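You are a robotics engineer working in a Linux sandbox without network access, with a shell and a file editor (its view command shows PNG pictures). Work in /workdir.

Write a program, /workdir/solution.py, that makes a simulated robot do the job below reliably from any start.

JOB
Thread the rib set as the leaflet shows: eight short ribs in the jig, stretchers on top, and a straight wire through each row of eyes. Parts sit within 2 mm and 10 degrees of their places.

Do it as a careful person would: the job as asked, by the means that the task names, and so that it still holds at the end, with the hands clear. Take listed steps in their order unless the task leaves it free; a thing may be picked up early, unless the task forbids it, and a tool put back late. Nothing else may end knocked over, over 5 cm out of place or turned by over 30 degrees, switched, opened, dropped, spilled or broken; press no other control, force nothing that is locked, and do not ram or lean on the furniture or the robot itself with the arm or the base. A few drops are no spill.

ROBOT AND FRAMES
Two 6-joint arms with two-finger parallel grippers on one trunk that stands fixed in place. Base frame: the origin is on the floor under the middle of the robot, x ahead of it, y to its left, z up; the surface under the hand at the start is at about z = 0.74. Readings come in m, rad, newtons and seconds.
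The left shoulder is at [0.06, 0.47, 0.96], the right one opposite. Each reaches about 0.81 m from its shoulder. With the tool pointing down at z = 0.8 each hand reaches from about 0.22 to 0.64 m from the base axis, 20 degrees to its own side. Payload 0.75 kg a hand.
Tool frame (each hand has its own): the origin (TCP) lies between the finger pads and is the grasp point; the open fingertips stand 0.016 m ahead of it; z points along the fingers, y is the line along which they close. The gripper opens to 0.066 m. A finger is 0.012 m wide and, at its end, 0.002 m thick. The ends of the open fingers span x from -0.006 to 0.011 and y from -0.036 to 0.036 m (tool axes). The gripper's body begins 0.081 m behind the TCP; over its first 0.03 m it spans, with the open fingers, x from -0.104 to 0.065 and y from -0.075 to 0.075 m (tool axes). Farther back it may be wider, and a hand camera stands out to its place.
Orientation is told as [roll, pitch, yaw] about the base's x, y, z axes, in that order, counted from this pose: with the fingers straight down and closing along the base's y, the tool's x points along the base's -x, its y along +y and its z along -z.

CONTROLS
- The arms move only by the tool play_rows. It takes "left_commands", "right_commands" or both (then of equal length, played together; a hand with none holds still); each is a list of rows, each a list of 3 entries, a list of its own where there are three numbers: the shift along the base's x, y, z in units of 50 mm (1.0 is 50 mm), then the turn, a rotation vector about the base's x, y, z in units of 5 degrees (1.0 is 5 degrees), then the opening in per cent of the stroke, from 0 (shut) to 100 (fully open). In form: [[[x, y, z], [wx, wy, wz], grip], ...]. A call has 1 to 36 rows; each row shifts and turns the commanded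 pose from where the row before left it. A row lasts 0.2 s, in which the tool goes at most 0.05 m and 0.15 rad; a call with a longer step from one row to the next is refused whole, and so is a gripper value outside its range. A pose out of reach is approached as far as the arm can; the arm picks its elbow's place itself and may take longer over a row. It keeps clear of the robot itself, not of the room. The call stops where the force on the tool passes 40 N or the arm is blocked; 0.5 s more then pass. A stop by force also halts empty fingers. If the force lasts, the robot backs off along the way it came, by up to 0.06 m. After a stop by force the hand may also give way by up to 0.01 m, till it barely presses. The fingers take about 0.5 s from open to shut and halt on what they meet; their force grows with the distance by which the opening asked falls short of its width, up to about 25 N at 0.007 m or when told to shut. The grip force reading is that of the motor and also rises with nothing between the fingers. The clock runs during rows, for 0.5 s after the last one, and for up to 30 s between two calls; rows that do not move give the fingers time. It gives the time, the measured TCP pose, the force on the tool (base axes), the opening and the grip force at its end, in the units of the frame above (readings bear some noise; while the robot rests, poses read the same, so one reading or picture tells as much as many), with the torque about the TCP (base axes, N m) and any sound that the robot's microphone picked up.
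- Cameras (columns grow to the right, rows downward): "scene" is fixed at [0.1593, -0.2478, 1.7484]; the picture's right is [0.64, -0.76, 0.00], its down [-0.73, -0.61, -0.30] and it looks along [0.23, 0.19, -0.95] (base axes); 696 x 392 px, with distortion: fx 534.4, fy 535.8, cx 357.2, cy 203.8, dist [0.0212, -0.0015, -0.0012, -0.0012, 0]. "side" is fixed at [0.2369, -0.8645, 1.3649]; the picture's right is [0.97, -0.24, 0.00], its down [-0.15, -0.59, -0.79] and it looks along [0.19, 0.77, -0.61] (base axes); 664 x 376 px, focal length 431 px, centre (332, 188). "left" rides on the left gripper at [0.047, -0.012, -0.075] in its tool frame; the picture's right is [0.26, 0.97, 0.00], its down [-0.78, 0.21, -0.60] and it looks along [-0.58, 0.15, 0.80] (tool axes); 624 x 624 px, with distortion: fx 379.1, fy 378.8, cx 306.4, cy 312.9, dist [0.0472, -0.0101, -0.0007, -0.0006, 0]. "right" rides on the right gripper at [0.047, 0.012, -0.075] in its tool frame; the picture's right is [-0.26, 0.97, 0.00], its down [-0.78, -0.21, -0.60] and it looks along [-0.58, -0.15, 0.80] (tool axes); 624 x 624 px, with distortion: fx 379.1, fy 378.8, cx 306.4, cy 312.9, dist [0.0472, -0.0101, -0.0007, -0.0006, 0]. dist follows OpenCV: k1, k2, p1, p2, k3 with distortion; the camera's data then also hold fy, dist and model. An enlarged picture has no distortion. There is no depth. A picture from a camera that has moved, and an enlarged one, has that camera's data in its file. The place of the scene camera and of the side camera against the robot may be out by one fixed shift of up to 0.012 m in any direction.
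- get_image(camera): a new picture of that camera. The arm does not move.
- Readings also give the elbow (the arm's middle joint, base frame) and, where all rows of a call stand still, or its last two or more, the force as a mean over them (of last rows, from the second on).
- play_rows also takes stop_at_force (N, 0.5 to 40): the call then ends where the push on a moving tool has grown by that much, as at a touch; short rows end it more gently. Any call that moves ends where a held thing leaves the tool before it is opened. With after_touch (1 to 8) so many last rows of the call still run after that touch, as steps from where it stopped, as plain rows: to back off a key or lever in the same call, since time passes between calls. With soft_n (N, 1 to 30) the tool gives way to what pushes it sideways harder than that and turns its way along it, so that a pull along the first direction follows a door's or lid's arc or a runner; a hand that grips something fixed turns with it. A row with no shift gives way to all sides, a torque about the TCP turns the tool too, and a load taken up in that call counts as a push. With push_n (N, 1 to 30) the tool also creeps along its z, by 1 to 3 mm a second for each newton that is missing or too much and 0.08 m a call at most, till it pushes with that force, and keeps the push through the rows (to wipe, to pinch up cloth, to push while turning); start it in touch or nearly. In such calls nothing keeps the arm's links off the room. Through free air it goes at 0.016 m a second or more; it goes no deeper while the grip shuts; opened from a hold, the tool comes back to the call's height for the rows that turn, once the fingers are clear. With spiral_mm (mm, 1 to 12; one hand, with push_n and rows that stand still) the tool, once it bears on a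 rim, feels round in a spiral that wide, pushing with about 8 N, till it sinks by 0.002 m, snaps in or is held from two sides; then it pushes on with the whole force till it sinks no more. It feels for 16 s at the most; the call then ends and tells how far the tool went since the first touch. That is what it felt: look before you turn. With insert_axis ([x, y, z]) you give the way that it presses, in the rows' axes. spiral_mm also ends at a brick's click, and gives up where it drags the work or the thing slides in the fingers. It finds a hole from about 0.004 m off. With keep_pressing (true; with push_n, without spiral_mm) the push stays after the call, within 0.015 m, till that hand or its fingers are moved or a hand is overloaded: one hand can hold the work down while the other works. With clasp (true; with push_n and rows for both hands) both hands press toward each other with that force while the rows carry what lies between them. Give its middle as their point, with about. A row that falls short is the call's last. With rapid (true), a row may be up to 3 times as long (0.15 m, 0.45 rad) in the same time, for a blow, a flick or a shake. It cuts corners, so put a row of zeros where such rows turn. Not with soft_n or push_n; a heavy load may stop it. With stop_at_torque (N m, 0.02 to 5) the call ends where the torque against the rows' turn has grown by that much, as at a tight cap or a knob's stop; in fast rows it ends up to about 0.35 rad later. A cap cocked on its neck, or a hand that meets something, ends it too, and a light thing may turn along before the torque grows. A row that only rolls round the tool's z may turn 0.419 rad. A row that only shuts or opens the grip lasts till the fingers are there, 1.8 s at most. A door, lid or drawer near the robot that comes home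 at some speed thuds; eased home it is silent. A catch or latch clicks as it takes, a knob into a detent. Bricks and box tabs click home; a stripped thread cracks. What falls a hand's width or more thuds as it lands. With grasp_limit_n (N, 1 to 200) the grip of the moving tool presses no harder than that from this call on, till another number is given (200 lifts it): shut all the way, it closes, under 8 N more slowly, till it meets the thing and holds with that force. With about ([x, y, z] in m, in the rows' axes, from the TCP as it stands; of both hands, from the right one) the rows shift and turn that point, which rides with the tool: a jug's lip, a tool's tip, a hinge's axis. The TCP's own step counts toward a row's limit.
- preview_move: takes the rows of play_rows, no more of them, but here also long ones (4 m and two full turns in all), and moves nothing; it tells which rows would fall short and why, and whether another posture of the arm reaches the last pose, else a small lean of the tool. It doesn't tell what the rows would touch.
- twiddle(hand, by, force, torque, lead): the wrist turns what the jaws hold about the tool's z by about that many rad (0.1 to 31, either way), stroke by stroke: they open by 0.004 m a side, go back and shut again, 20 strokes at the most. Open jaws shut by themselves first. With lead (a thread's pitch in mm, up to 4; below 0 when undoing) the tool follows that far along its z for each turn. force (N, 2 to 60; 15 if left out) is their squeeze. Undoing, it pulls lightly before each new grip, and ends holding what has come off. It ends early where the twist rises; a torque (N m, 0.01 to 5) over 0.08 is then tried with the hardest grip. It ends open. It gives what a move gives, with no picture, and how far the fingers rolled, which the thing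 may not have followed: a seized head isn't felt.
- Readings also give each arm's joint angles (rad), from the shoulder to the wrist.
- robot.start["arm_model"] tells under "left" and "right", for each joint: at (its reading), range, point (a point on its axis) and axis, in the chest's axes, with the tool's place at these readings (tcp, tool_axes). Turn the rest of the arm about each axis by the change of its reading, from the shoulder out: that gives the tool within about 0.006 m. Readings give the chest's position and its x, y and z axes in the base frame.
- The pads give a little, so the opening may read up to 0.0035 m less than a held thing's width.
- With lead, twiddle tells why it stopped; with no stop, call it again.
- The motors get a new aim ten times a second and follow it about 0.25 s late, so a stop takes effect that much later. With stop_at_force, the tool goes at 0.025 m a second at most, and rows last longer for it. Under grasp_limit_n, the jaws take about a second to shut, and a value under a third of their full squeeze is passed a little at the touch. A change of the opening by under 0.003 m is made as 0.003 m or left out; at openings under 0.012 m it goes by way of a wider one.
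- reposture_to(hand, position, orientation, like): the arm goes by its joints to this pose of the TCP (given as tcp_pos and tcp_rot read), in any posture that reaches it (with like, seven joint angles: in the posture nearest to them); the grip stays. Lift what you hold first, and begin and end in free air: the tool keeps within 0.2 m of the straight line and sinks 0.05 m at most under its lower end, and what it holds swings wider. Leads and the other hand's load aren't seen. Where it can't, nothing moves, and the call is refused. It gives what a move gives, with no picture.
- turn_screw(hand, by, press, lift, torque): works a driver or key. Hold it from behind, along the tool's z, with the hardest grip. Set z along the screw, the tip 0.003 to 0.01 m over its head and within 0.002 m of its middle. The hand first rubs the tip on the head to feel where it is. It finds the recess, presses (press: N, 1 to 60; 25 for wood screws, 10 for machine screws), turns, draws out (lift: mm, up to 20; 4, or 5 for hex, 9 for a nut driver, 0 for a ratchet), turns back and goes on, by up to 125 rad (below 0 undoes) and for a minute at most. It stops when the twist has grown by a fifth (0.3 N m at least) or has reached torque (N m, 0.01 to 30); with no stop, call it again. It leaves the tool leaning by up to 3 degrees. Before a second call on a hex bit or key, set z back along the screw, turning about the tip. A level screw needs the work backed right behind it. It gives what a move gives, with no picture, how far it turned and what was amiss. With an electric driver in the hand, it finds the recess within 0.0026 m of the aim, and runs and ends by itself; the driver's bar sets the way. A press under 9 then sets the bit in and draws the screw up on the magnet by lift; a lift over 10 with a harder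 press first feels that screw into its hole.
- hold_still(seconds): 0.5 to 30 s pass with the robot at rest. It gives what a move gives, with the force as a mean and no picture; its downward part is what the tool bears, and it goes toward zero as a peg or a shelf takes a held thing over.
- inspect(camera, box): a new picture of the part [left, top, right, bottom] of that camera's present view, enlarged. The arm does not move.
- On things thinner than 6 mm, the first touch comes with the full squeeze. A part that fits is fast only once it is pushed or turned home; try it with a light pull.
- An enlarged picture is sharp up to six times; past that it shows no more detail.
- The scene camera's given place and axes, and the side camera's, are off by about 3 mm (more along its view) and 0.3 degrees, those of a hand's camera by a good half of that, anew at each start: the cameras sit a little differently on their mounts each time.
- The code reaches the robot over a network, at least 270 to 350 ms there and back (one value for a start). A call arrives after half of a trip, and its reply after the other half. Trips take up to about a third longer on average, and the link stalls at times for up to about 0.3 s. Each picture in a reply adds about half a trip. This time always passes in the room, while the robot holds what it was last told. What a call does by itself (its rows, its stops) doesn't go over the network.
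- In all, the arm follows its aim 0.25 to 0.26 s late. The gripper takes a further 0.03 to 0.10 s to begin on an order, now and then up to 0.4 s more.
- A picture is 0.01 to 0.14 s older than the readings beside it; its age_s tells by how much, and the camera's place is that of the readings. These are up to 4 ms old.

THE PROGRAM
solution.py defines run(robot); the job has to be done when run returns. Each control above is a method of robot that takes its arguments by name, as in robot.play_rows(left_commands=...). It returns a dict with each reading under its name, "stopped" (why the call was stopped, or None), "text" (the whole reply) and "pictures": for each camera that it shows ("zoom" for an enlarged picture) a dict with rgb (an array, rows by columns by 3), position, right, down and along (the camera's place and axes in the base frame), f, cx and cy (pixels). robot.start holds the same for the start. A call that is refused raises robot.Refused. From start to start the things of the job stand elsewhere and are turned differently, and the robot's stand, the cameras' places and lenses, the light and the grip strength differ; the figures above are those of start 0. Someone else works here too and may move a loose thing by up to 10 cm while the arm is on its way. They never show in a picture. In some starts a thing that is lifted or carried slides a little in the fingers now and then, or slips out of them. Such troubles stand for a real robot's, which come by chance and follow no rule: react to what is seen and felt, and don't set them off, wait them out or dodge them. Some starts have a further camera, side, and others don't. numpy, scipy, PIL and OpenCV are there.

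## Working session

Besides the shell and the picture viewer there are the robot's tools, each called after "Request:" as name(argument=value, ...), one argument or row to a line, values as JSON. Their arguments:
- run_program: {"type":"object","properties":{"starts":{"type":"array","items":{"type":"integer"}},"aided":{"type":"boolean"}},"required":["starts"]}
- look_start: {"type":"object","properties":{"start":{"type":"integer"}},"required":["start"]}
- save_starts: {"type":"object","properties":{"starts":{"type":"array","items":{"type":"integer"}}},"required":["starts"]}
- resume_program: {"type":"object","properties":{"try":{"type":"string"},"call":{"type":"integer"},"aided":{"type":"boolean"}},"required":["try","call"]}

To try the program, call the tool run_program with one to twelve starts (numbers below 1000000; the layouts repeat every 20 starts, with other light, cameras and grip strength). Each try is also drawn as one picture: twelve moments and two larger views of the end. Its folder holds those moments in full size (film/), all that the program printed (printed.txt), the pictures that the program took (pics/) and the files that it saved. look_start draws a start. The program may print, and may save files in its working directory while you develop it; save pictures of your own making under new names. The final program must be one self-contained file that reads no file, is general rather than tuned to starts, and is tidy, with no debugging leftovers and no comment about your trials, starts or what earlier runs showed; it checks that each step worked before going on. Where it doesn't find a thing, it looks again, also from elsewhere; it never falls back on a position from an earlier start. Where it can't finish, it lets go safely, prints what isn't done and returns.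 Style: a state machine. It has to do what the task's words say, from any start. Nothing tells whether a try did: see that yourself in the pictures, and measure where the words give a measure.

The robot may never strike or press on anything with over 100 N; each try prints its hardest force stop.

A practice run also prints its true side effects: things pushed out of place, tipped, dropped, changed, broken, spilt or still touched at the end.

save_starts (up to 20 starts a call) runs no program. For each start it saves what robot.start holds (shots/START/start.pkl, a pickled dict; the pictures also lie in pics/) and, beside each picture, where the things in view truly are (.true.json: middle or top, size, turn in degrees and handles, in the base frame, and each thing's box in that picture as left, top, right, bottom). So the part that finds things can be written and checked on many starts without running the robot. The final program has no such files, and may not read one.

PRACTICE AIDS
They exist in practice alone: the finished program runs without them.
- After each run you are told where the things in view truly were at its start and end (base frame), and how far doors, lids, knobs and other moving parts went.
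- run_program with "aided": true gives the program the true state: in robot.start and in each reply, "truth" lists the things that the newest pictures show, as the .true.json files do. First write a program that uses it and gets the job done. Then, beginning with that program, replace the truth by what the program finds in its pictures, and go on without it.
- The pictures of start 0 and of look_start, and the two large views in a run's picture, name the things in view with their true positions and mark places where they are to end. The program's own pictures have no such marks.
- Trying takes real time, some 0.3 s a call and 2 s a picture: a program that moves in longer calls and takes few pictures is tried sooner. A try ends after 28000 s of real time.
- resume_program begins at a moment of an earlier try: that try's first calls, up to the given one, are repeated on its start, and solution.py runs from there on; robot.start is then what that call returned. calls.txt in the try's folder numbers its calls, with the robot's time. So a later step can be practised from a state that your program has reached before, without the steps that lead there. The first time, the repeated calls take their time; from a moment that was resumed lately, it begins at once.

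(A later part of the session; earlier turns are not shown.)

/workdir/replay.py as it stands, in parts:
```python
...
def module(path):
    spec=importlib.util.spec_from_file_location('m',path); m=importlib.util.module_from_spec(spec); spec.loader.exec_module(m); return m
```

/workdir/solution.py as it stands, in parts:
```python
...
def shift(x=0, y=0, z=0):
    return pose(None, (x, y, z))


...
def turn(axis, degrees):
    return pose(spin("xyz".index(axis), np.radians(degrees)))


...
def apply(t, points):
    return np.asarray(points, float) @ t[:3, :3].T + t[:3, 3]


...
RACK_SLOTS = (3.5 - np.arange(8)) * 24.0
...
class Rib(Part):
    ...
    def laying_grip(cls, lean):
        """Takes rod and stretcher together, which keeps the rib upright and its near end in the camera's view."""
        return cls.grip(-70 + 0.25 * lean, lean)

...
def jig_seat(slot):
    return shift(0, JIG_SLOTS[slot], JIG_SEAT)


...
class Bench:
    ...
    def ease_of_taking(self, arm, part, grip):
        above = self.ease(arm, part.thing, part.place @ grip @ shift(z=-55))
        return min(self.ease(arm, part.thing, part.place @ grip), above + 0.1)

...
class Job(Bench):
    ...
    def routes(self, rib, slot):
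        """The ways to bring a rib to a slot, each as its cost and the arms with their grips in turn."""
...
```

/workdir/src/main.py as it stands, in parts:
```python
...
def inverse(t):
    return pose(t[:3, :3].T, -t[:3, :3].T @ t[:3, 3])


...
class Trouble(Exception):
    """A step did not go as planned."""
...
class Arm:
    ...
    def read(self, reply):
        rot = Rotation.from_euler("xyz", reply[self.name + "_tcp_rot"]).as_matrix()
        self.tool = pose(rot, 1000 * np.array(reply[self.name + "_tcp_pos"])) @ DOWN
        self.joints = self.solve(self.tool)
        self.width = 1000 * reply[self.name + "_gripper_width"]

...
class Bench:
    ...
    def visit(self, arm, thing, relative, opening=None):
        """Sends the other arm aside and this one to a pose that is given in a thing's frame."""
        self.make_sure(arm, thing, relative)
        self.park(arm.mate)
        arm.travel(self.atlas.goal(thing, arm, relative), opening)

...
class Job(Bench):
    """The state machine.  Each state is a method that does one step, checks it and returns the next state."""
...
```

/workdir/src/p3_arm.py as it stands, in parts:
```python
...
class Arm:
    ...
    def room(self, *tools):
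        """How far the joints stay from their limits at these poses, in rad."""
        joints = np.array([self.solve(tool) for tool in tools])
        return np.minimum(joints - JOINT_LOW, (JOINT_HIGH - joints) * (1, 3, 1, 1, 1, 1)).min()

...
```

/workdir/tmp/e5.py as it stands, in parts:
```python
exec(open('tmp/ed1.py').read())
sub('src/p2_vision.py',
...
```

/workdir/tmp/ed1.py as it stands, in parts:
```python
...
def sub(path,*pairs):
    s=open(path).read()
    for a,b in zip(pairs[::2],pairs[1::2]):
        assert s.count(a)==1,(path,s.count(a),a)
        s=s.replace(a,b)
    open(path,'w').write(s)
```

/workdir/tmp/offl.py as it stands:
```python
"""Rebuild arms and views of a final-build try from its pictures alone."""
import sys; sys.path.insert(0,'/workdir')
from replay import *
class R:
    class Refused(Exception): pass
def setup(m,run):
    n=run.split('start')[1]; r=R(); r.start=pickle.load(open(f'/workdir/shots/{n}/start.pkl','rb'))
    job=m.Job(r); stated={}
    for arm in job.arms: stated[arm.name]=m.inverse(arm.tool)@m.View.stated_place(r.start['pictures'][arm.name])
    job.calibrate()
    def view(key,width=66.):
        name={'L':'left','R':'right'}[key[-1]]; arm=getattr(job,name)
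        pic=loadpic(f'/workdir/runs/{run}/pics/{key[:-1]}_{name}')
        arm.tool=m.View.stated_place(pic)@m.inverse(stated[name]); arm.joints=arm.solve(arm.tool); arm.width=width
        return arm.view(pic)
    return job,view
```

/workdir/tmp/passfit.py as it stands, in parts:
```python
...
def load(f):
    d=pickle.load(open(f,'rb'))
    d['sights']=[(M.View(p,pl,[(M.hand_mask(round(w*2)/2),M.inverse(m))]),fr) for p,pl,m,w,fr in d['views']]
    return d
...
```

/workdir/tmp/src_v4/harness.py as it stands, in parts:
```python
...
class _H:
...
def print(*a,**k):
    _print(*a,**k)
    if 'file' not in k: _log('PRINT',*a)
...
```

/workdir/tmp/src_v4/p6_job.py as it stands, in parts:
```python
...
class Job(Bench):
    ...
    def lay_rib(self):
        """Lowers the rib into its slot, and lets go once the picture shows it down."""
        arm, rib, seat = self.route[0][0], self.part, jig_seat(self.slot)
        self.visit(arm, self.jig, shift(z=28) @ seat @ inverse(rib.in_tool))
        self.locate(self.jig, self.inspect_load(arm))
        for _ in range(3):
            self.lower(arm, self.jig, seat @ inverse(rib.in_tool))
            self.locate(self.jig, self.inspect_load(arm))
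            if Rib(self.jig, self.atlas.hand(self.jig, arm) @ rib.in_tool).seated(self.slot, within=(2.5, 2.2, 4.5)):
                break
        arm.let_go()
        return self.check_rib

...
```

```bash
cd /workdir/tmp; sed -n '/    def room/,/    def move/p' ../src/p3_arm.py; cat > jn4.py <<'EOF'
from offl import *
m=module('/workdir/solution.py')
job,view=setup(m,'050_start766549')
import itertools
from scipy.optimize import linear_sum_assignment
worst=[]
for jx,jy,ry in itertools.product((410,460,510),(-115,-65,-15,35),(0,-20,20)):
    job.jig.rest=m.shift(jx,jy,m.TABLE); job.rack.rest=m.shift(jx,jy+260+abs(ry)*2,m.TABLE)@m.turn('z',ry)
    ribs=[m.Rib(job.rack,m.shift(0,y,m.RACK_SEAT)@m.turn('z',180 if k in (2,5) else 0)) for k,y in enumerate(m.RACK_SLOTS)]
    best=[[min(job.routes(r,s),key=lambda x:x[0],default=(100,None)) for r in ribs] for s in range(8)]
    a=linear_sum_assignment([[c for c,_ in row] for row in best])[1]
    out=[]
    for s in range(8):
        arm,grip=best[s][a[s]][1][-1]
        lean=round(np.degrees(np.arctan2(grip[0,2],-grip[2,2])))
        r=[arm.room(job.jig.rest@m.shift(-b,0,z)@m.jig_seat(s)@grip) for b,z in ((0,0),(0,28),(14,28))]
        out.append(f"{arm.name[0]}{lean}:{r[0]:.2f}/{r[1]:.2f}/{r[2]:.2f}"); worst.append(r)
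    print(jx,jy,ry,' '.join(out),flush=True)
print(np.min(worst,0))
EOF
timeout 550 python3 jn4.py
```

```text
    def room(self, *tools):
        """How far the joints stay from their limits at these poses, in rad."""
        joints = np.array([self.solve(tool) for tool in tools])
        return np.minimum(joints - JOINT_LOW, (JOINT_HIGH - joints) * (1, 3, 1, 1, 1, 1)).min()

    def terms(self, joints, ways):
        return self.servo.terms(joints, ways, *self.chain(joints))

    def aim_for(self, joints, ways):
        return self.chain(joints - self.terms(joints, ways) @ self.servo.state)[0]

    def rebase(self, doubt):
        """Starts afresh from the reading, where the commanded pose is not known."""
        self.ways = np.zeros(6)
        self.servo.restart(*self.chain(self.joints), doubt)
        self.aim = self.aim_for(self.joints, self.ways)

    def headroom(self, tool):
        """How far the hand and its load pass above the things on the table and above the robot's platform."""
        points = apply(tool, FINGERTIPS + GRIPPER_BODY + (list(self.load.ends()) if self.load else []))
        return (points[:, 2] - np.where(points[:, 0] < PLATFORM_EDGE + 30, PLATFORM_TOP + 25, TABLE + 55)).min()

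    def arc(self, goal):
        """Poses along a line in joint space, raised where too low; by way of an upright hand if that has more room."""
        start, end, arcs = self.joints, self.solve(goal), []
        upright = [np.array([q[0], 0.15, 1.6, 0, 1.39, np.clip(q[3] + q[5], -2.8, 2.8)]) for q in (start, end)]
        for stops in ([start, end], [start, *upright, end]):
            tools = [self.chain(q)[0] for a, b in zip(stops, stops[1:]) for q in np.linspace(a, b, 25)]
            lifts = np.maximum([-self.headroom(tool) for tool in tools], 0)
            lifts = gaussian_filter1d(maximum_filter1d(lifts, 7), 1.5, mode="nearest")
            arcs.append([shift(z=lift) @ tool for lift, tool in zip(lifts, tools)])
            if self.room(*arcs[-1]) > -0.05:
                break
        return max(arcs, key=lambda arc: self.room(*arc))

    def timed(self, tools, pace):
        """Joint angles, row by row, along these poses, with a gentle start and end."""
        path = np.array([self.solve(tool) for tool in tools])
        if np.abs(np.diff(path, axis=0)).max() > 1 or path[:, 2].min() < 0.35:
            raise Trouble(f"the {self.name} arm has no way to its goal")
        steps = [to_twist(inverse(a) @ b).reshape(2, 3) for a, b in zip(tools, tools[1:])]
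        along = np.r_[0, np.cumsum((np.linalg.norm(steps, axis=2) / (pace, 0.11)).max(1) + 1e-6)]
        ramp = min(3.0, np.sqrt(along[-1]) + 1)
        speed = np.minimum(1, (np.arange(int(np.ceil(along[-1] + ramp))) + 0.5) / ramp)
        parts = np.r_[0, np.cumsum(speed * speed[::-1])]
        return np.array([np.interp(parts * along[-1] / parts[-1], along, angles) for angles in path.T]).T

    def rows_along(self, tools, pace):
        """Command rows along the poses, each aim led ahead of its joint by what sag and friction will take."""
        rows, path = [], self.timed(tools, pace)
        steps = np.diff(path, axis=0)
        trend = steps * (np.abs(steps).sum() / np.maximum(np.abs(steps).sum(1, keepdims=True), 1e-9))
        for joints, self.ways in zip(path[1:], np.sign(trend) * (np.abs(trend) > Servo.LEAST_STEP)):
            aim = self.aim_for(joints, self.ways)
            move, twist = aim[:3, 3] - self.aim[:3, 3], rotvec(aim[:3, :3] @ self.aim[:3, :3].T)
            count = int(max(np.linalg.norm(move) / 49, np.linalg.norm(twist) / 0.148)) + 1
            move, degrees = np.round(move / count, 1), np.round(np.degrees(twist) / count, 2)   # the rows' resolution
            rows += [[(move / 50).tolist(), (degrees / 5).tolist(), self.percent()]] * count
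            self.aim = pose(Rotation.from_rotvec(np.radians(count * degrees)).as_matrix() @ self.aim[:3, :3],
                            self.aim[:3, 3] + count * move)
        return rows

    def percent(self):
        return float(np.clip(100 * self.opening / STROKE, 0, 100))

    def play(self, rows):
        for first in range(0, len(rows), 36):
            commands = {self.name + "_commands": rows[first:first + 36]}
            reply = self.robot.play_rows(grasp_limit_n=self.squeeze, **commands)
            self.read(reply)
            self.mate.read(reply)
            fault = reply["stopped"] or ("out of reach" if "out of reach" in reply["text"] else "")
            if self.load and (self.width < self.load.least_width or "left the tool" in fault):
                self.load, fault = None, f"the {self.load.name} has slipped out"
            if fault:
                self.rebase(2)
                raise Trouble(f"the {self.name} arm has stopped: {fault}")

    def drive(self, rows, free):
        """Plays the rows.  Only a move in free air teaches the servo model."""
        self.play(rows)
        if free:
            self.servo.learn(self.terms(self.joints, self.ways), self.joints - self.solve(self.aim), self.ways != 0)

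    def move(self, *goals, pace=36.0, free=True):
410 -115 0 l10:0.43/0.41/0.47 l25:0.42/0.42/0.46 r25:0.48/0.53/0.53 r25:0.43/0.48/0.49 r30:0.39/0.43/0.44 r15:0.40/0.47/0.46 r10:0.41/0.49/0.48 r10:0.37/0.45/0.44
410 -115 -20 l10:0.43/0.41/0.47 l15:0.30/0.28/0.34 r25:0.48/0.53/0.53 r25:0.43/0.48/0.49 r20:0.40/0.47/0.46 r15:0.40/0.47/0.46 r25:0.30/0.36/0.36 r25:0.26/0.32/0.32
410 -115 20 l10:0.43/0.41/0.47 l25:0.42/0.42/0.46 r25:0.48/0.53/0.53 r25:0.43/0.48/0.49 r30:0.39/0.43/0.44 r15:0.40/0.47/0.46 r10:0.41/0.49/0.48 r35:0.33/0.35/0.36
410 -65 0 l5:0.71/0.70/0.74 l5:0.57/0.56/0.61 l5:0.40/0.39/0.45 l20:0.42/0.41/0.46 l35:0.31/0.37/0.41 r25:0.44/0.50/0.50 r25:0.40/0.45/0.45 r15:0.41/0.48/0.47
410 -65 -20 l-20:0.32/0.31/0.40 l0:0.50/0.49/0.55 l5:0.40/0.39/0.45 l10:0.28/0.26/0.33 r25:0.49/0.54/0.54 r25:0.44/0.50/0.50 r25:0.40/0.45/0.45 r25:0.35/0.41/0.41
410 -65 20 l5:0.71/0.70/0.74 l5:0.57/0.56/0.61 l5:0.40/0.39/0.45 l20:0.42/0.41/0.46 l35:0.31/0.37/0.41 r25:0.44/0.50/0.50 r25:0.40/0.45/0.45 r15:0.41/0.48/0.47
410 -15 0 l-5:0.86/0.85/0.89 l-5:0.74/0.73/0.79 l0:0.68/0.67/0.72 l-5:0.47/0.46/0.52 l5:0.45/0.44/0.50 l15:0.41/0.40/0.45 l35:0.39/0.42/0.46 r25:0.46/0.51/0.51Traceback (most recent call last):
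  File "/workdir/tmp/jn4.py", line 14, in <module>
    arm,grip=best[s][a[s]][1][-1]
             ~~~~~~~~~~~~~~~~^^^^
TypeError: 'NoneType' object is not subscriptable
```

```bash
cd /workdir/tmp; python3 - <<'EOF'
s=open('jn4.py').read()
s=s.replace("        arm,grip=best","        if best[s][a[s]][1] is None: out.append('none'); continue\n        arm,grip=best").replace("(410,460,510),(-115,-65,-15,35),(0,-20,20)","(410,460,510),(-115,-15,35),(0,)")
open('jn4.py','w').write(s)
EOF
timeout 550 python3 jn4.py
python3 - <<'EOF'
import glob,json,re
seen={}
for n in range(20):
    t=[x for f in glob.glob(f'/workdir/shots/{n}/pics/*.true.json') for x in (lambda j:j if isinstance(j,list) else j.get('things',j))(json.load(open(f)))]
    d={x['name']:x for x in t if isinstance(x,dict)}
    print(n,[(k[:8],[round(c,3) for c in (v.get('middle') or v.get('top'))[:2]],v.get('turn_deg',v.get('turn'))) for k,v in d.items() if 'jig' in k or 'long' in k])
EOF
```

```text
410 -115 0 l10:0.43/0.41/0.47 l25:0.42/0.42/0.46 r25:0.48/0.53/0.53 r25:0.43/0.48/0.49 r30:0.39/0.43/0.44 r15:0.40/0.47/0.46 r10:0.41/0.49/0.48 r10:0.37/0.45/0.44
410 -15 0 l-5:0.86/0.85/0.89 l-5:0.74/0.73/0.79 l0:0.68/0.67/0.72 l-5:0.47/0.46/0.52 l5:0.45/0.44/0.50 l15:0.41/0.40/0.45 l35:0.39/0.42/0.46 r25:0.46/0.51/0.51
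410 35 0 l-5:0.76/0.82/0.80 l-15:0.86/0.85/0.90 l0:0.77/0.83/0.81 l-10:0.71/0.70/0.76 l-5:0.65/0.64/0.70 l-5:0.51/0.50/0.56 l0:0.42/0.41/0.47 l10:0.39/0.38/0.44
460 -115 0 l25:0.42/0.42/0.47 l35:0.28/0.35/0.40 r25:0.49/0.54/0.54 r25:0.44/0.49/0.49 r25:0.39/0.45/0.44 r20:0.38/0.44/0.44 r15:0.40/0.47/0.45 r35:0.28/0.31/0.32
460 -15 0 l-15:0.48/0.47/0.55 l0:0.61/0.60/0.66 l5:0.55/0.54/0.60 l5:0.39/0.37/0.45 l15:0.38/0.37/0.43 l35:0.43/0.45/0.50 r25:0.52/0.57/0.56 r25:0.47/0.52/0.51
460 35 0 l-15:0.74/0.73/0.80 l0:0.81/0.85/0.84 l5:0.77/0.82/0.81 l-15:0.37/0.36/0.45 l0:0.50/0.49/0.56 l5:0.43/0.42/0.49 l10:0.34/0.33/0.40 r25:0.59/0.64/0.63
510 -115 0 l35:0.26/0.33/0.39 r25:0.58/0.63/0.61 r25:0.52/0.57/0.56 r35:0.41/0.45/0.45 r35:0.37/0.41/0.41 r35:0.33/0.36/0.37 r35:0.29/0.32/0.33 none
510 -15 0 l5:0.57/0.56/0.63 l5:0.43/0.42/0.50 l15:0.47/0.46/0.53 l20:0.39/0.38/0.45 r25:0.66/0.66/0.71 r25:0.61/0.66/0.64 r25:0.55/0.60/0.59 r25:0.50/0.55/0.54
510 35 0 l-20:0.33/0.33/0.43 l5:0.72/0.71/0.78 l5:0.61/0.60/0.67 l5:0.47/0.46/0.54 l10:0.42/0.41/0.48 l15:0.35/0.33/0.41 r25:0.63/0.63/0.68 r25:0.63/0.67/0.66
[0.25529743 0.30933642 0.31954516]Traceback (most recent call last):
  File "<stdin>", line 6, in <module>
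TypeError: 'NoneType' object is not subscriptable
```

```bash
cd /workdir; python3 - <<'EOF'
import glob,json
f=glob.glob('/workdir/shots/0/pics/*.true.json')[0]
print(open(f).read()[:600])
EOF
```

```text
{"time_s": 0.0, "things": [{"name": "threading jig", "centre": [0.41, -0.115, 0.756], "size": [0.21, 0.32, 0.032], "yaw": -90.0, "tilt": 0, "foot_top_z": [0.74, 0.772], "box": [255, 160, 413, 244]}, {"name": "short black rib", "centre": [0.407, 0.229, 0.764], "size": [0.004, 0.283, 0.012], "yaw": -90.0, "tilt": 0, "foot_top_z": [0.758, 0.77], "box": [250, 115, 347, 129]}, {"name": "short black rib", "centre": [0.407, 0.205, 0.764], "size": [0.004, 0.283, 0.012], "yaw": -90.0, "tilt": 0, "foot_top_z": [0.758, 0.77], "box": [251, 119, 350, 133]}, {"name": "short black rib", "centre": [0.413, 0.1
```

```bash
cd /workdir; python3 - <<'EOF'
import glob,json,pickle
lay={}
for n in range(20):
    t=[x for f in glob.glob(f'/workdir/shots/{n}/pics/*.true.json') for x in json.load(open(f))['things']]
    d={x['name']:x for x in t}
    ribs=sorted({(tuple(x['centre']),x['yaw']) for x in t if 'black rib' in x['name']},key=lambda r:-r[0][1])
    lay[n]=(d['threading jig'],d.get('long rib holder'),d.get('wire holder'))
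    print(n,[( [round(c*1000) for c in v['centre'][:2]],v['yaw']) for v in lay[n] if v],''.join('F' if r[1]>0 else '.' for r in ribs))
pickle.dump(lay,open('tmp/lay.pkl','wb'))
EOF
```

```text
0 [([410, -115], -90.0), ([410, 145], -90.0), ([384, -399], -110.0)] ..F..F..
1 [([410, -15], -90.0), ([410, 245], -90.0), ([415, -330], -74.0)] ..F..F..
2 [([510, 35], -90.0), ([510, 295], -90.0), ([549, -261], -72.0)] ..F..F..
3 [([410, 35], -90.0), ([410, 295], -90.0), ([407, -244], -114.0)] ..F..F..
4 [([410, -65], -90.0), ([410, 195], -90.0), ([407, -334], -96.0)] ..F..F..
5 [([460, 35], -90.0), ([461, 293], -88.0), ([448, -236], -76.0)] ..F..F..
6 [([460, -115], -90.0), ([460, 145], -90.0), ([439, -377], -92.0)] ..F..F..
7 [([460, 35], -90.0), ([460, 295], -90.0), ([465, -258], -87.0)] ..F..F..
8 [([479, 38], -102.0), ([460, 295], -90.0), ([503, -270], -68.0)] ..F..F..
9 [([410, -15], -90.0), ([410, 245], -90.0), ([431, -325], -91.0)] ..F..F..
10 [([460, -15], -90.0), ([460, 245], -90.0), ([470, -328], -111.0)] ..F..F..
11 [([460, -65], -90.0), ([460, 195], -90.0)] ..F..F..
12 [([410, -115], -90.0), ([417, 148], -88.0), ([441, -394], -126.0)] ..F..F..
13 [([410, -15], -90.0), ([416, 241], -86.0), ([409, -292], -80.0)] ..F..F..
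14 [([410, -115], -90.0), ([410, 145], -90.0), ([453, -406], -80.0)] ..F..F..
15 [([460, -15], -90.0), ([460, 245], -90.0), ([468, -289], -92.0)] ..F..F..
16 [([410, -15], -90.0), ([410, 245], -90.0), ([429, -343], -111.0)] ..F..F..
17 [([410, -115], -90.0), ([410, 145], -90.0), ([409, -397], -90.0)] ..F..F..
18 [([410, 35], -90.0), ([414, 294], -89.0), ([419, -252], -88.0)] ..F..F..
19 [([460, 35], -90.0), ([460, 295], -90.0), ([476, -267], -86.0)] ..F..F..
```

```bash
cd /workdir/tmp; cat > jn5.py <<'EOF'
from offl import *
m=module(sys.argv[1])
job,view=setup(m,'050_start766549')
import itertools
from scipy.optimize import linear_sum_assignment
for jx,jy in ((510,-115),(510,-65),(560,35),(560,-15),(360,-115),(360,35),(410,85),(410,-165),(460,85),(510,85)):
    job.jig.rest=m.shift(jx,jy,m.TABLE); job.rack.rest=m.shift(jx,jy+260,m.TABLE)
    ribs=[m.Rib(job.rack,m.shift(0,y,m.RACK_SEAT)@m.turn('z',180 if k in (2,5) else 0)) for k,y in enumerate(m.RACK_SLOTS)]
    best=[[min(job.routes(r,s),key=lambda x:x[0],default=(100,None)) for r in ribs] for s in range(8)]
    a=linear_sum_assignment([[c for c,_ in row] for row in best])[1]
    out=[]
    for s in range(8):
        c,route=best[s][a[s]]
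        if route is None: out.append(f'{a[s]}:none'); continue
        out.append(f"{a[s]}:"+'>'.join(f"{arm.name[0]}{round(np.degrees(np.arctan2(g[0,2],-g[2,2])))}" for arm,g in route)+f"({c:.1f})")
    print(jx,jy,' '.join(out),flush=True)
EOF
timeout 550 python3 jn5.py /workdir/solution.py
```

```text
510 -115 6:l35(-0.7) 5:l0>r25(-0.8) 2:l0>r25(-0.8) 1:l10>r35(-0.6) 0:l10>r35(-0.6) 3:l10>r35(-0.4) 4:l10>r35(0.2) 7:none
510 -65 4:l15(-1.2) 7:l25(-1.2) 6:l35(-0.9) 0:l0>r25(-0.8) 1:l0>r25(-0.8) 5:l0>r25(-0.8) 3:l10>r35(-0.6) 2:l0>r25(-0.7)
560 35 0:l5(-1.2) 1:l5(-1.2) 3:l10(-1.2) 4:l15(-1.0) 6:l20(-0.9) 7:l30(-0.6) 2:l-15>r25(-0.4) 5:l-15>r25(-0.6)
560 -15 4:l15(-1.2) 3:l15(-1.0) 6:l25(-1.0) 7:l35(-0.8) 5:l-15>r25(-0.7) 1:l10>r35(-0.6) 2:l-15>r25(-0.5) 0:l10>r35(-0.6)
360 -115 2:l5(-1.2) 5:l10(-1.2) 4:l30(-1.1) 3:l0>r25(-0.8) 0:l0>r25(-0.7) 7:r10(-1.2) 6:r35(-1.0) 1:l0>r35(-0.6)
360 35 3:l-5(-1.2) 4:l-5(-1.2) 6:l0(-1.2) 2:l-10(-0.8) 5:l-5(-1.2) 1:l-10(-1.2) 0:l-10(-1.2) 7:l0(-1.2)
410 85 5:l-10(-0.9) 3:l-5(-1.2) 6:l0(-1.2) 4:l-5(-1.2) 0:l-5(-1.2) 1:l-5(-1.2) 7:l0(-1.2) 2:l-15(-0.5)
410 -165 1:l0>r25(-0.8) 3:l0>r25(-0.8) 5:l-15>r15(-0.7) 2:l-15>r10(-0.7) 0:l-15>r10(-0.7) 7:r5(-1.2) 6:r5(-1.1) 4:r35(-0.5)
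460 85 5:l-15(-0.9) 1:l0(-1.2) 2:l-20(-0.5) 3:l0(-1.2) 4:l0(-1.2) 6:l0(-1.2) 0:l0(-1.2) 7:l5(-1.2)
510 85 3:l5(-1.2) 4:l5(-1.2) 5:l-20(-0.9) 0:l0(-1.2) 1:l0(-1.2) 6:l5(-1.2) 7:l10(-1.2) 2:l-15>r25(0.1)
```

```bash
cd /workdir/tmp; cat > jn6.py <<'EOF'
from offl import *
m=module('/workdir/solution.py')
job,view=setup(m,'050_start766549')
job.jig.rest=m.shift(510,-115,m.TABLE); job.rack.rest=m.shift(510,145,m.TABLE)
for k in (4,6,7):
    rib=m.Rib(job.rack,m.shift(0,m.RACK_SLOTS[k],m.RACK_SEAT))
    print(k,[(x,l,round(job.ease_of_taking(job.left,rib,m.Rib.grip(x,l)),2),round(m.apply(m.Rib.grip(x,l),m.GRIPPER_BODY)[:,0].min())) for x in (70,) for l in (10,15,20,25,30)])
    print('  right',[(l,round(job.ease_of_taking(job.right,rib,m.Rib.laying_grip(l)),2)) for l in (25,35,45)])
print([(l,round(m.apply(m.Rib.laying_grip(l),m.GRIPPER_BODY)[:,0].max())) for l in (15,25,35,45)])
EOF
python3 jn6.py
```

```text
4 [(70, 10, np.float64(0.12), -6), (70, 15, np.float64(0.31), -13), (70, 20, 0.4, -19), (70, 25, 0.4, -24), (70, 30, 0.4, -29)]
  right [(25, np.float64(-1.29)), (35, np.float64(-1.24)), (45, np.float64(-1.25))]
6 [(70, 10, np.float64(-0.66), -6), (70, 15, np.float64(-0.54), -13), (70, 20, np.float64(0.05), -19), (70, 25, np.float64(0.28), -24), (70, 30, 0.4, -29)]
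  right [(25, np.float64(-0.84)), (35, np.float64(-0.79)), (45, np.float64(-0.81))]
7 [(70, 10, np.float64(-0.81), -6), (70, 15, np.float64(-0.69), -13), (70, 20, np.float64(-0.59), -19), (70, 25, np.float64(-0.07), -24), (70, 30, np.float64(0.15), -29)]
  right [(25, np.float64(-0.63)), (35, np.float64(-0.16)), (45, np.float64(-0.05))]
[(15, 14), (25, -5), (35, -26), (45, -48)]
```

```bash
cd /workdir; cp -r src tmp/src_v5; cat build.sh; python3 - <<'EOF'
exec(open('tmp/ed1.py').read())
sub('src/p6_job.py','''        self.visit(arm, self.jig, shift(z=28) @ seat @ inverse(rib.in_tool))
''','''        back = 12 * rib.mishaps         # from farther back the camera sees more of the comb
        self.visit(arm, self.jig, shift(-back, 0, 28) @ seat @ inverse(rib.in_tool))
''')
EOF
cat src/harness.py | head -70
```

```text
#!/bin/bash
cd /workdir
cat src/p[0-9]_*.py > src/final.py
sed 's/^        self.count, self.share = len(weight), weight.mean()$/&; self.weights, self.found, self.cov = weight, marks, np.linalg.inv(self.info + prior)/' src/final.py > src/main.py
if [ "$1" = final ]; then cp src/final.py solution.py; else cat src/main.py src/harness.py $1 > solution.py; fi
python3 -m py_compile solution.py


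# ===================================================================== DEVELOPMENT HARNESS (not in the final program)
import pickle as _pk, time as _tm, sys as _sys, traceback as _tb
np.set_printoptions(precision=2, suppress=True, linewidth=200)
def heading(t): return np.degrees(np.arctan2(t[1,0],t[0,0]))
class _H:
    calls=[]; n=0; t=0; t0=0; f=None; overlays=True
def _log(*a):
    if _H.f is None: _H.f=open('log.txt','w')
    print('%4d %6.1f'%(_H.n,_H.t),*a,file=_H.f,flush=True)
def _tw(x): return '['+' '.join('%.2f'%v for v in x[:3])+' |'+' '.join('%.1f'%(v*1e3) for v in x[3:])+']'
class _Spy:
    def __init__(s,robot): s._r=robot; s.start=robot.start; s.Refused=robot.Refused
    def __getattr__(s,name):
        fn=getattr(s._r,name)
        def call(**k):
            _H.n+=1
            r=fn(**k); _H.t=r.get('time',_H.t)
            _H.calls.append((name,k,{a:(b if a!='pictures' else {c:{x:y for x,y in p.items() if x!='rgb'} for c,p in b.items()}) for a,b in r.items()}))
            _truth(r)
            if name=='play_rows':
                h='left' if 'left_commands' in k else 'right'; rows=k[h+'_commands']
                snd=[l for l in r['text'].split('\n') if any(w in l.lower() for w in('sound','heard','thud','click'))]
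                _log('  rows',h[0],len(rows),'w %.1f'%(r[h+'_gripper_width']*1e3),'ff',r[h+'_finger_force'],'F',r[h+'_contact_force'],r['stopped'] or '',*snd)
            return r
        return call
def _wrap(cls,name,after):
    orig=getattr(cls,name)
    def f(self,*a,**k):
        r=orig(self,*a,**k); after(self,r,*a,**k); return r
    f.__name__=name; setattr(cls,name,f)
def _tag(self,r,*a,**k): self.n=_H.n; self.fits=[]
_wrap(View,'__init__',_tag)
def _overlay(view):
    im=np.clip(255*(view.rgb/255.)**.7,0,255).astype(np.uint8)
    for j,f in enumerate(view.fits):
        n=0
        for part,frame in f.found:
            w=f.weights[n:n+len(part)];n+=len(part)
            if part.view is view:
                for (u,v),ww in zip(view.project(apply(frame@f.pose,part.points)),w): cv2.circle(im,(int(u*16),int(v*16)),14,((0,255,0) if f.shape and len(f.shape.solids)>8 else (0,200,255)) if ww>.3 else (255,0,0),-1,cv2.LINE_AA,4)
    cv2.imwrite('o%04d_%s.jpg'%(view.n,view.arm.name[0] if view.arm else 's'),im[:,:,::-1],[cv2.IMWRITE_JPEG_QUALITY,88])
def _fit(self,r,shape,sights,guess,cov,others=(),kind=None,seed=0):
    names={id(v):k for k,v in globals().items() if isinstance(v,Shape)}
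    x=to_twist(inverse(guess)@self.pose)
    _log('  fit',names.get(id(shape),len(shape.solids) if shape else 'wire'),'n',self.count,'share %.2f weak %.2f'%(self.share,self.weakest),_tw(x),'sd',_tw(np.sqrt(np.diag(self.cov))) if self.count else '')
    if self.count and _H.overlays:
        for v,_ in sights: v.fits.append(self); _overlay(v)
_wrap(Fit,'__init__',_fit)
_wrap(Arm,'move',lambda s,r,*g,**k:_log('  move',s.name[0],'at',np.round(s.tool[:3,3]),'miss',_tw(to_twist(inverse(g[-1])@s.tool)),'q',s.joints))
_wrap(Arm,'travel',lambda s,r,g,*a,**k:_log('  travel',s.name[0],'at',np.round(s.tool[:3,3]),'miss',_tw(to_twist(inverse(g)@s.tool)),'q',s.joints))
def _we(*a):
    r=_wire_end(*a); _log('  wire_end',a[2],r); return r
_wire_end=wire_end; wire_end=_we
_wrap(Atlas,'sight',lambda s,r,t,v,*a,**k:_log('  sight',t.name,'ok' if r is not None else 'FAILED'))
def _ft(*a):
    r=joint_gap(*a); _log('  gap',r)
    return r
Rib.offset=staticmethod(_ft)
_wrap(Rib,'bands',lambda p,r,s:_log('  bands',r.ravel()))
def _pts(p): return [(-115,0,0),(135,0,0)] if p.name=='rib' else [(-110,0,0),(110,0,0)]
def _load(s,r,arm):
    p=arm.load; h=s.atlas.hand(s.jig,arm)@p.in_tool
    _log('  load in jig', apply(h,_pts(p)).ravel(),'roll %.1f'%np.degrees(h[2,1]))
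_wrap(Bench,'inspect_load',_load)
_wrap(Part,'fit',lambda p,r,*a,**k:_log('  part',p.name,apply(p.place,_pts(p)).ravel(),'roll %.1f'%np.degrees(p.place[2,1])))
_wrap(Rib,'seated',lambda p,r,k,**kw:_log('  DOWN' if kw else '  SEATED',k,r,(apply(inverse(jig_seat(k))@p.place,[(-100,0,0),(120,0,0)])-[(-100,0,0),(120,0,0)]).ravel()))
_wrap(Bench,'make_sure',lambda s,r,a,t,rel:_log('  doubt',a.name[0],t.name,'%.1f'%s.atlas.doubt(t,a,a.solve(t.rest@rel))))
_wrap(Thing,'place_by',lambda t,r,c:_log('  PLACE',t.name,r,None if t.rest is None else (t.rest[:2,3],heading(t.rest))))
```

```bash
cd /workdir; cat > tmp/x_hover.py <<'EOF'

_lay=Job.lay_rib
def lay_rib(self):
    if self.part.mishaps < 1 + self.slot % 2:
        arm=self.route[0][0]
        self.visit(arm, self.jig, shift(-12*self.part.mishaps,0,28) @ jig_seat(self.slot) @ inverse(self.part.in_tool))
        raise Trouble("forced for the test")
    return _lay(self)
Job.lay_rib=lay_rib
_H.overlays=False
EOF
./build.sh tmp/x_hover.py; sed -n 70,120p src/harness.py
```

```text
_wrap(Thing,'place_by',lambda t,r,c:_log('  PLACE',t.name,r,None if t.rest is None else (t.rest[:2,3],heading(t.rest))))
_wrap(Job,'watch_wire',lambda s,r,arm:_log('  WATCH',arm.name[0],r,apply(inverse(wire_seat(s.row))@s.part.place,[(-110,0,0),(110,0,0)]).ravel()))
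_wrap(Part,'fit_along',lambda w,r,*a:_log('  ALONG',r,apply(w.place,(0,0,0))))
_T={}
def _truth(r):
    for k,x in enumerate(r.get('truth') or []):
        c=np.array(x.get('centre',x.get('top',[0,0,0])))*1e3; L=_T.setdefault(x['name'],[])
        if not any(np.abs(c-o).max()<1.5 for o in L):
            L.append(c); _log('    TRUTH',x['name'],c,x.get('yaw'),np.round(np.array(x.get('size',[0]))*1e3))
def _state(name):
    orig=getattr(Job,name)
    def f(self):
        _log('STATE',name,'slot',self.slot,[(a.name[0],round(float(g[0,3])),round(float(np.degrees(np.arcsin(g[0,2]))))) for a,g in (self.route or [])],'real %.0f'%(_tm.time()-_H.t0)); return orig(self)
    f.__name__=name; setattr(Job,name,f)
import inspect as _in
for _n,_f in list(vars(Job).items()):
    if _in.isfunction(_f) and list(_in.signature(_f).parameters)==['self'] and _n not in('run','overhang','carry_on'): _state(_n)
_print=print
def print(*a,**k):
    _print(*a,**k)
    if 'file' not in k: _log('PRINT',*a)
def _main(robot): Job(robot).run()
def run(robot):
    _H.t0=_tm.time(); _H.calls=[]; _H.n=0; _H.f=None; _T.clear(); _truth(robot.start)
    try: _main(_Spy(robot))
    except Exception:
        _log(_tb.format_exc()); _print(_tb.format_exc()[-900:])
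    _pk.dump(({k:v for k,v in robot.start.items() if k!='pictures'},_H.calls),open('calls.pkl','wb'))
    _print('calls',_H.n,'time',_H.t,'real %.0f'%(_tm.time()-_H.t0))
```

Request:
run_program(
  starts=[766549,630741,6,2],
)

```text
start 766549: the program ran to its end; ended at 1435 s after 496 calls; force stops 0; side effects: none; picture: runs/052_start766549/film.png
truly, at the start (base frame, m): threading jig middle [0.41, -0.015, 0.756], turned -90.0 degrees; short black rib middle [0.407, 0.329, 0.764], turned -90.0 degrees; short black rib middle [0.407, 0.305, 0.764], turned -90.0 degrees; short black rib middle [0.413, 0.281, 0.764], turned 90.0 degrees; short black rib middle [0.407, 0.257, 0.764], turned -90.0 degrees; short black rib middle [0.407, 0.233, 0.764], turned -90.0 degrees; short black rib middle [0.413, 0.209, 0.764], turned 90.0 degrees; short black rib middle [0.407, 0.185, 0.764], turned -90.0 degrees; short black rib middle [0.407, 0.161, 0.764], turned -90.0 degrees; straight wire middle [0.449, -0.325, 0.759], turned -91.0 degrees; straight wire middle [0.413, -0.324, 0.759], turned -91.0 degrees; long rib holder middle [0.41, 0.245, 0.754], turned -90.0 degrees; wire holder middle [0.431, -0.325, 0.75], turned -91.0 degrees
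truly, at the end (base frame, m): threading jig middle [0.413, -0.013, 0.756], turned -89.0 degrees; short black rib middle [0.409, 0.042, 0.765], turned -89.0 degrees; short black rib middle [0.409, 0.063, 0.765], turned -89.0 degrees; short black rib middle [0.411, -0.09, 0.765], turned -89.0 degrees; short black rib middle [0.41, 0.019, 0.765], turned -89.0 degrees; short black rib middle [0.41, -0.024, 0.765], turned -89.0 degrees; short black rib middle [0.41, -0.003, 0.765], turned -89.0 degrees; short black rib middle [0.411, -0.068, 0.765], turned -89.0 degrees; short black rib middle [0.41, -0.046, 0.765], turned -89.0 degrees; straight wire middle [0.548, -0.011, 0.762], turned -90.0 degrees; straight wire middle [0.298, -0.015, 0.767], turned -89.0 degrees; wire holder middle [0.43, -0.325, 0.75], turned -92.0 degrees; long rib holder middle [0.41, 0.247, 0.754], turned -90.0 degrees; red rosette middle [0.435, -0.825, 0.76], turned -90.0 degrees
Setback: forced for the test.
Setback: forced for the test.
Setback: forced for the test.
Setback: forced for the test.
Setback: forced for the test.
Setback: forced for the test.
Setback: forced for the test.
Setback: forced for the test.
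Setback: forced for the test.
Setback: forced for the test.
Setback: the rib is not seated.
Setback: forced for the test.
Setback: forced for the test.
Setback: forced for the test.
Setback: the rib is not seated.
Setback: forced for the test.
Setback: forced for the test.
calls 496 time 1435.1 real 1997

start 630741: the program ran to its end; ended at 1248 s after 423 calls; force stops 0; side effects: none; picture: runs/052_start630741/film.png
truly, at the start (base frame, m): threading jig middle [0.41, -0.015, 0.756], turned -90.0 degrees; short black rib middle [0.406, 0.329, 0.764], turned -90.0 degrees; short black rib middle [0.406, 0.305, 0.764], turned -90.0 degrees; short black rib middle [0.413, 0.281, 0.764], turned 90.0 degrees; short black rib middle [0.406, 0.257, 0.764], turned -90.0 degrees; short black rib middle [0.407, 0.233, 0.764], turned -90.0 degrees; short black rib middle [0.413, 0.209, 0.764], turned 90.0 degrees; short black rib middle [0.407, 0.185, 0.764], turned -90.0 degrees; short black rib middle [0.407, 0.161, 0.764], turned -90.0 degrees; straight wire middle [0.433, -0.325, 0.759], turned -74.0 degrees; straight wire middle [0.398, -0.335, 0.759], turned -74.0 degrees; long rib holder middle [0.41, 0.245, 0.754], turned -90.0 degrees; wire holder middle [0.415, -0.33, 0.75], turned -74.0 degrees; rib set leaflet middle [0.739, -0.079, 0.873], turned -86.0 degrees
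truly, at the end (base frame, m): threading jig middle [0.41, -0.015, 0.756], turned -90.0 degrees; short black rib middle [0.407, 0.018, 0.765], turned -90.0 degrees; short black rib middle [0.407, 0.062, 0.765], turned -90.0 degrees; short black rib middle [0.407, -0.092, 0.765], turned -90.0 degrees; short black rib middle [0.407, -0.004, 0.765], turned -90.0 degrees; short black rib middle [0.407, -0.026, 0.765], turned -90.0 degrees; short black rib middle [0.406, 0.04, 0.765], turned -90.0 degrees; short black rib middle [0.407, -0.07, 0.765], turned -90.0 degrees; short black rib middle [0.407, -0.047, 0.765], turned -90.0 degrees; straight wire middle [0.545, -0.014, 0.762], turned -90.0 degrees; straight wire middle [0.295, -0.016, 0.767], turned -90.0 degrees; wire holder middle [0.409, -0.332, 0.75], turned -74.0 degrees; long rib holder middle [0.41, 0.248, 0.754], turned -91.0 degrees; red rosette middle [0.435, -0.825, 0.76], turned -90.0 degrees
Setback: forced for the test.
Setback: forced for the test.
Setback: forced for the test.
Setback: forced for the test.
Setback: forced for the test.
Setback: forced for the test.
Setback: forced for the test.
Setback: forced for the test.
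Setback: forced for the test.
Setback: forced for the test.
Setback: the rib is not seated.
Setback: forced for the test.
Setback: forced for the test.
Setback: forced for the test.
calls 423 time 1247.7 real 1716

start 6: the program ran to its end; ended at 1975 s after 718 calls; force stops 0; side effects: none; picture: runs/052_start6/film.png
truly, at the start (base frame, m): threading jig middle [0.46, -0.115, 0.756], turned -90.0 degrees; short black rib middle [0.457, 0.229, 0.764], turned -90.0 degrees; short black rib middle [0.457, 0.205, 0.764], turned -90.0 degrees; short black rib middle [0.463, 0.181, 0.764], turned 90.0 degrees; short black rib middle [0.457, 0.157, 0.764], turned -90.0 degrees; short black rib middle [0.457, 0.133, 0.764], turned -90.0 degrees; short black rib middle [0.463, 0.109, 0.764], turned 90.0 degrees; short black rib middle [0.457, 0.085, 0.764], turned -90.0 degrees; short black rib middle [0.457, 0.061, 0.764], turned -90.0 degrees; straight wire middle [0.457, -0.377, 0.759], turned -92.0 degrees; straight wire middle [0.421, -0.376, 0.759], turned -92.0 degrees; long rib holder middle [0.46, 0.145, 0.754], turned -90.0 degrees; wire holder middle [0.439, -0.377, 0.75], turned -92.0 degrees; rib set leaflet middle [0.78, -0.097, 0.873], turned -92.0 degrees
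truly, at the end (base frame, m): threading jig middle [0.462, -0.114, 0.756], turned -90.0 degrees; short black rib middle [0.458, -0.081, 0.765], turned -90.0 degrees; short black rib middle [0.458, -0.104, 0.765], turned -90.0 degrees; short black rib middle [0.459, -0.125, 0.765], turned -90.0 degrees; short black rib middle [0.458, -0.147, 0.765], turned -90.0 degrees; short black rib middle [0.458, -0.059, 0.765], turned -90.0 degrees; short black rib middle [0.458, -0.169, 0.765], turned -90.0 degrees; short black rib middle [0.458, -0.037, 0.765], turned -90.0 degrees; short black rib middle [0.458, -0.191, 0.765], turned -90.0 degrees; straight wire middle [0.445, -0.373, 0.758], turned -94.0 degrees; straight wire middle [0.597, -0.113, 0.762], turned 90.0 degrees; wire holder middle [0.424, -0.372, 0.75], turned -92.0 degrees; long rib holder middle [0.46, 0.147, 0.754], turned -90.0 degrees
Setback: forced for the test.
Setback: forced for the test.
Setback: forced for the test.
Setback: forced for the test.
Setback: forced for the test.
Setback: forced for the test.
Setback: the rib is not seated.
Setback: forced for the test.
Setback: forced for the test.
Setback: forced for the test.
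Setback: forced for the test.
Setback: forced for the test.
Setback: forced for the test.
Setback: forced for the test.
Setback: forced for the test.
Setback: the holder comes along with the wire.
Setback: the holder comes along with the wire.
Setback: the holder comes along with the wire.
Setback: the holder comes along with the wire.
Setback: the holder comes along with the wire.
Setback: the holder comes along with the wire.
Setback: the holder comes along with the wire.
Setback: the right arm has stopped: the wire has slipped out.
Setback: the holder comes along with the wire.
Setback: the holder comes along with the wire.
Setback: the right arm has stopped: the wire has slipped out.
Not done: the wire through the stretcher eyes.
calls 718 time 1975.1 real 2663

start 2: the program ran to its end; ended at 1217 s after 407 calls; force stops 0; side effects: none; picture: runs/052_start2/film.png
truly, at the start (base frame, m): threading jig middle [0.51, 0.035, 0.756], turned -90.0 degrees; short black rib middle [0.506, 0.379, 0.764], turned -90.0 degrees; short black rib middle [0.506, 0.355, 0.764], turned -90.0 degrees; short black rib middle [0.513, 0.331, 0.764], turned 90.0 degrees; short black rib middle [0.506, 0.307, 0.764], turned -90.0 degrees; short black rib middle [0.506, 0.283, 0.764], turned -90.0 degrees; short black rib middle [0.513, 0.259, 0.764], turned 90.0 degrees; short black rib middle [0.507, 0.235, 0.764], turned -90.0 degrees; short black rib middle [0.507, 0.211, 0.764], turned -90.0 degrees; straight wire middle [0.566, -0.255, 0.759], turned -72.0 degrees; straight wire middle [0.532, -0.267, 0.759], turned -72.0 degrees; long rib holder middle [0.51, 0.295, 0.754], turned -90.0 degrees; wire holder middle [0.549, -0.261, 0.75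], turned -72.0 degrees
truly, at the end (base frame, m): threading jig middle [0.51, 0.035, 0.756], turned -90.0 degrees; short black rib middle [0.507, 0.09, 0.765], turned -90.0 degrees; short black rib middle [0.507, 0.068, 0.765], turned -90.0 degrees; short black rib middle [0.507, 0.112, 0.765], turned -90.0 degrees; short black rib middle [0.507, 0.046, 0.765], turned -90.0 degrees; short black rib middle [0.506, -0.042, 0.765], turned -90.0 degrees; short black rib middle [0.506, -0.02, 0.765], turned -90.0 degrees; short black rib middle [0.507, 0.024, 0.765], turned -90.0 degrees; short black rib middle [0.507, 0.003, 0.765], turned -90.0 degrees; straight wire middle [0.645, 0.035, 0.762], turned -90.0 degrees; straight wire middle [0.395, 0.035, 0.767], turned -90.0 degrees; long rib holder middle [0.51, 0.295, 0.754], turned -90.0 degrees; wire holder middle [0.549, -0.261, 0.75], turned -71.0 degrees; red rosette middle [0.535, -0.775, 0.76], turned -90.0 degrees
Setback: forced for the test.
Setback: forced for the test.
Setback: forced for the test.
Setback: forced for the test.
Setback: forced for the test.
Setback: forced for the test.
Setback: forced for the test.
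Setback: forced for the test.
Setback: forced for the test.
Setback: forced for the test.
Setback: forced for the test.
Setback: forced for the test.
calls 407 time 1217.0 real 1658
```

```bash
cd /workdir; cp tmp/final_v5.py solution.py; grep -n "STATE\|PRINT" runs/052_start6/log.txt | sed -n '/take_wire/,$p' | head -40
```

```text
1393: 393 1117.0 STATE take_wire slot 7 [('r', -65, 35)] real 1626
1434: 406 1144.6 STATE lift_wire slot 7 [('r', -65, 35)] real 1654
1446: 412 1154.7 PRINT Setback: the holder comes along with the wire.
1447: 412 1154.7 STATE recover slot 7 [('r', -65, 35)] real 1670
1451: 414 1157.9 STATE survey slot 7 [('r', -65, 35)] real 1673
1544: 420 1182.1 STATE take_wire slot 7 [('r', -65, 35)] real 1696
1581: 431 1212.6 STATE lift_wire slot 7 [('r', -65, 35)] real 1727
1593: 437 1222.8 PRINT Setback: the holder comes along with the wire.
1594: 437 1222.8 STATE recover slot 7 [('r', -65, 35)] real 1743
1598: 439 1225.8 STATE survey slot 7 [('r', -65, 35)] real 1745
1689: 444 1243.3 STATE take_wire slot 7 [('r', -65, 35)] real 1764
1726: 455 1274.3 STATE lift_wire slot 7 [('r', -65, 35)] real 1793
1733: 458 1278.0 STATE feed_wire slot 7 [('r', -65, 35)] real 1801
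1762: 471 1311.2 STATE release_wire slot 7 [('r', -65, 35)] real 1856
1766: 473 1314.0 STATE check_wire slot 7 [('r', -65, 35)] real 1858
1781: 477 1320.7 STATE push_wire slot 7 [('r', -65, 35)] real 1867
1822: 493 1367.8 STATE check_wire slot 7 [('r', -65, 35)] real 1951
1855: 503 1391.1 STATE survey slot 7 [('r', -65, 35)] real 1975
1948: 509 1415.3 STATE take_wire slot 7 [('r', -65, 35)] real 2000
1982: 520 1441.4 STATE lift_wire slot 7 [('r', -65, 35)] real 2029
1994: 526 1451.7 PRINT Setback: the holder comes along with the wire.
1995: 526 1451.7 STATE recover slot 7 [('r', -65, 35)] real 2044
1999: 528 1454.8 STATE survey slot 7 [('r', -65, 35)] real 2047
2092: 534 1478.9 STATE take_wire slot 7 [('r', -65, 35)] real 2072
2124: 544 1508.3 STATE lift_wire slot 7 [('r', -65, 35)] real 2102
2136: 550 1518.4 PRINT Setback: the holder comes along with the wire.
2137: 550 1518.4 STATE recover slot 7 [('r', -65, 35)] real 2119
2141: 552 1521.5 STATE survey slot 7 [('r', -65, 35)] real 2121
2235: 557 1539.3 STATE take_wire slot 7 [('r', -65, 35)] real 2144
2269: 568 1575.2 STATE lift_wire slot 7 [('r', -65, 35)] real 2182
2281: 574 1585.2 PRINT Setback: the holder comes along with the wire.
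2282: 574 1585.2 STATE recover slot 7 [('r', -65, 35)] real 2196
2286: 576 1588.3 STATE survey slot 7 [('r', -65, 35)] real 2199
2379: 582 1610.7 STATE take_wire slot 7 [('r', -65, 35)] real 2221
2411: 592 1635.6 STATE lift_wire slot 7 [('r', -65, 35)] real 2249
2423: 598 1645.8 PRINT Setback: the holder comes along with the wire.
2424: 598 1645.8 STATE recover slot 7 [('r', -65, 35)] real 2264
2428: 600 1648.9 STATE survey slot 7 [('r', -65, 35)] real 2268
2520: 606 1672.5 STATE take_wire slot 7 [('r', -65, 35)] real 2294
2556: 618 1705.3 STATE lift_wire slot 7 [('r', -65, 35)] real 2330
```

```bash
cd /workdir; for r in 766549 630741 6; do echo == $r; grep -n "DOWN\|not seated\|SEATED.*False" runs/052_start$r/log.txt | grep -B1 -A0 "False\|not seated" | cut -c1-140; done
```

```text
== 766549
658: 181  576.6   DOWN 5 True [-0.3  -0.35  2.31 -0.3  -0.71  2.27]
739: 208  657.9   DOWN 6 False [ 0.04 -0.31  7.29  0.02 -2.62  9.19]
750: 212  663.8   DOWN 6 True [0.24 0.5  0.99 0.23 1.59 1.47]
774: 219  688.0   SEATED 6 False [ 0.05  0.43  0.47 -0.06  4.31  6.54]
775: 219  688.0 PRINT Setback: the rib is not seated.
866: 224  704.2   SEATED 6 False [ 0.05  0.4   0.38 -0.07  4.3   6.54]
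983: 249  775.6   DOWN 6 True [ 0.24 -0.29  0.41  0.24 -0.39  0.86]
1111: 298  915.1   DOWN 7 False [-10.7   10.97   9.3  -10.76   6.29  11.88]
1128: 305  927.1   DOWN 7 False [-8.93  7.05  7.16 -8.94  6.08  9.34]
1145: 312  938.6   DOWN 7 False [-9.    0.18  3.43 -9.01  1.83  3.62]
1169: 319  962.6   SEATED 7 False [-8.86  0.65  5.37 -8.89  0.86  1.99]
1170: 319  962.6 PRINT Setback: the rib is not seated.
1262: 324  977.9   SEATED 7 False [-7.11  0.91  5.77 -7.14  0.82  1.76]
== 630741
736: 204  645.6   DOWN 6 True [-0.42  0.64  0.67 -0.43  0.88  1.72]
760: 211  669.0   SEATED 6 False [ 0.04  0.42  0.74 -0.05  3.1   6.56]
761: 211  669.0 PRINT Setback: the rib is not seated.
854: 217  696.2   SEATED 6 False [ 0.04  0.36  0.68 -0.05  3.06  6.54]
== 6
414: 106  327.8   DOWN 2 True [ 1.51  0.11 -0.02  1.49  1.31  2.67]
538: 152  458.1   DOWN 3 False [-12.21   9.82   7.83 -12.22   9.3    9.84]
555: 159  470.8   DOWN 3 False [-12.03   8.92   7.6  -12.03   9.29   8.48]
572: 166  482.8   DOWN 3 False [-10.64   8.58   5.25 -10.67  11.64   6.75]
596: 173  505.0   SEATED 3 False [-13.1    0.21   3.67 -13.63   0.09 -11.66]
597: 173  505.0 PRINT Setback: the rib is not seated.
673: 178  520.7   SEATED 3 False [-13.23   0.11   3.65 -13.76   0.17 -11.56]
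816: 210  621.8   DOWN 3 True [ 0.46 -0.5   1.17  0.46  0.36  1.15]
931: 254  732.4   DOWN 4 False [ 2.06 -0.38  1.57  2.05 -2.64  1.73]
```

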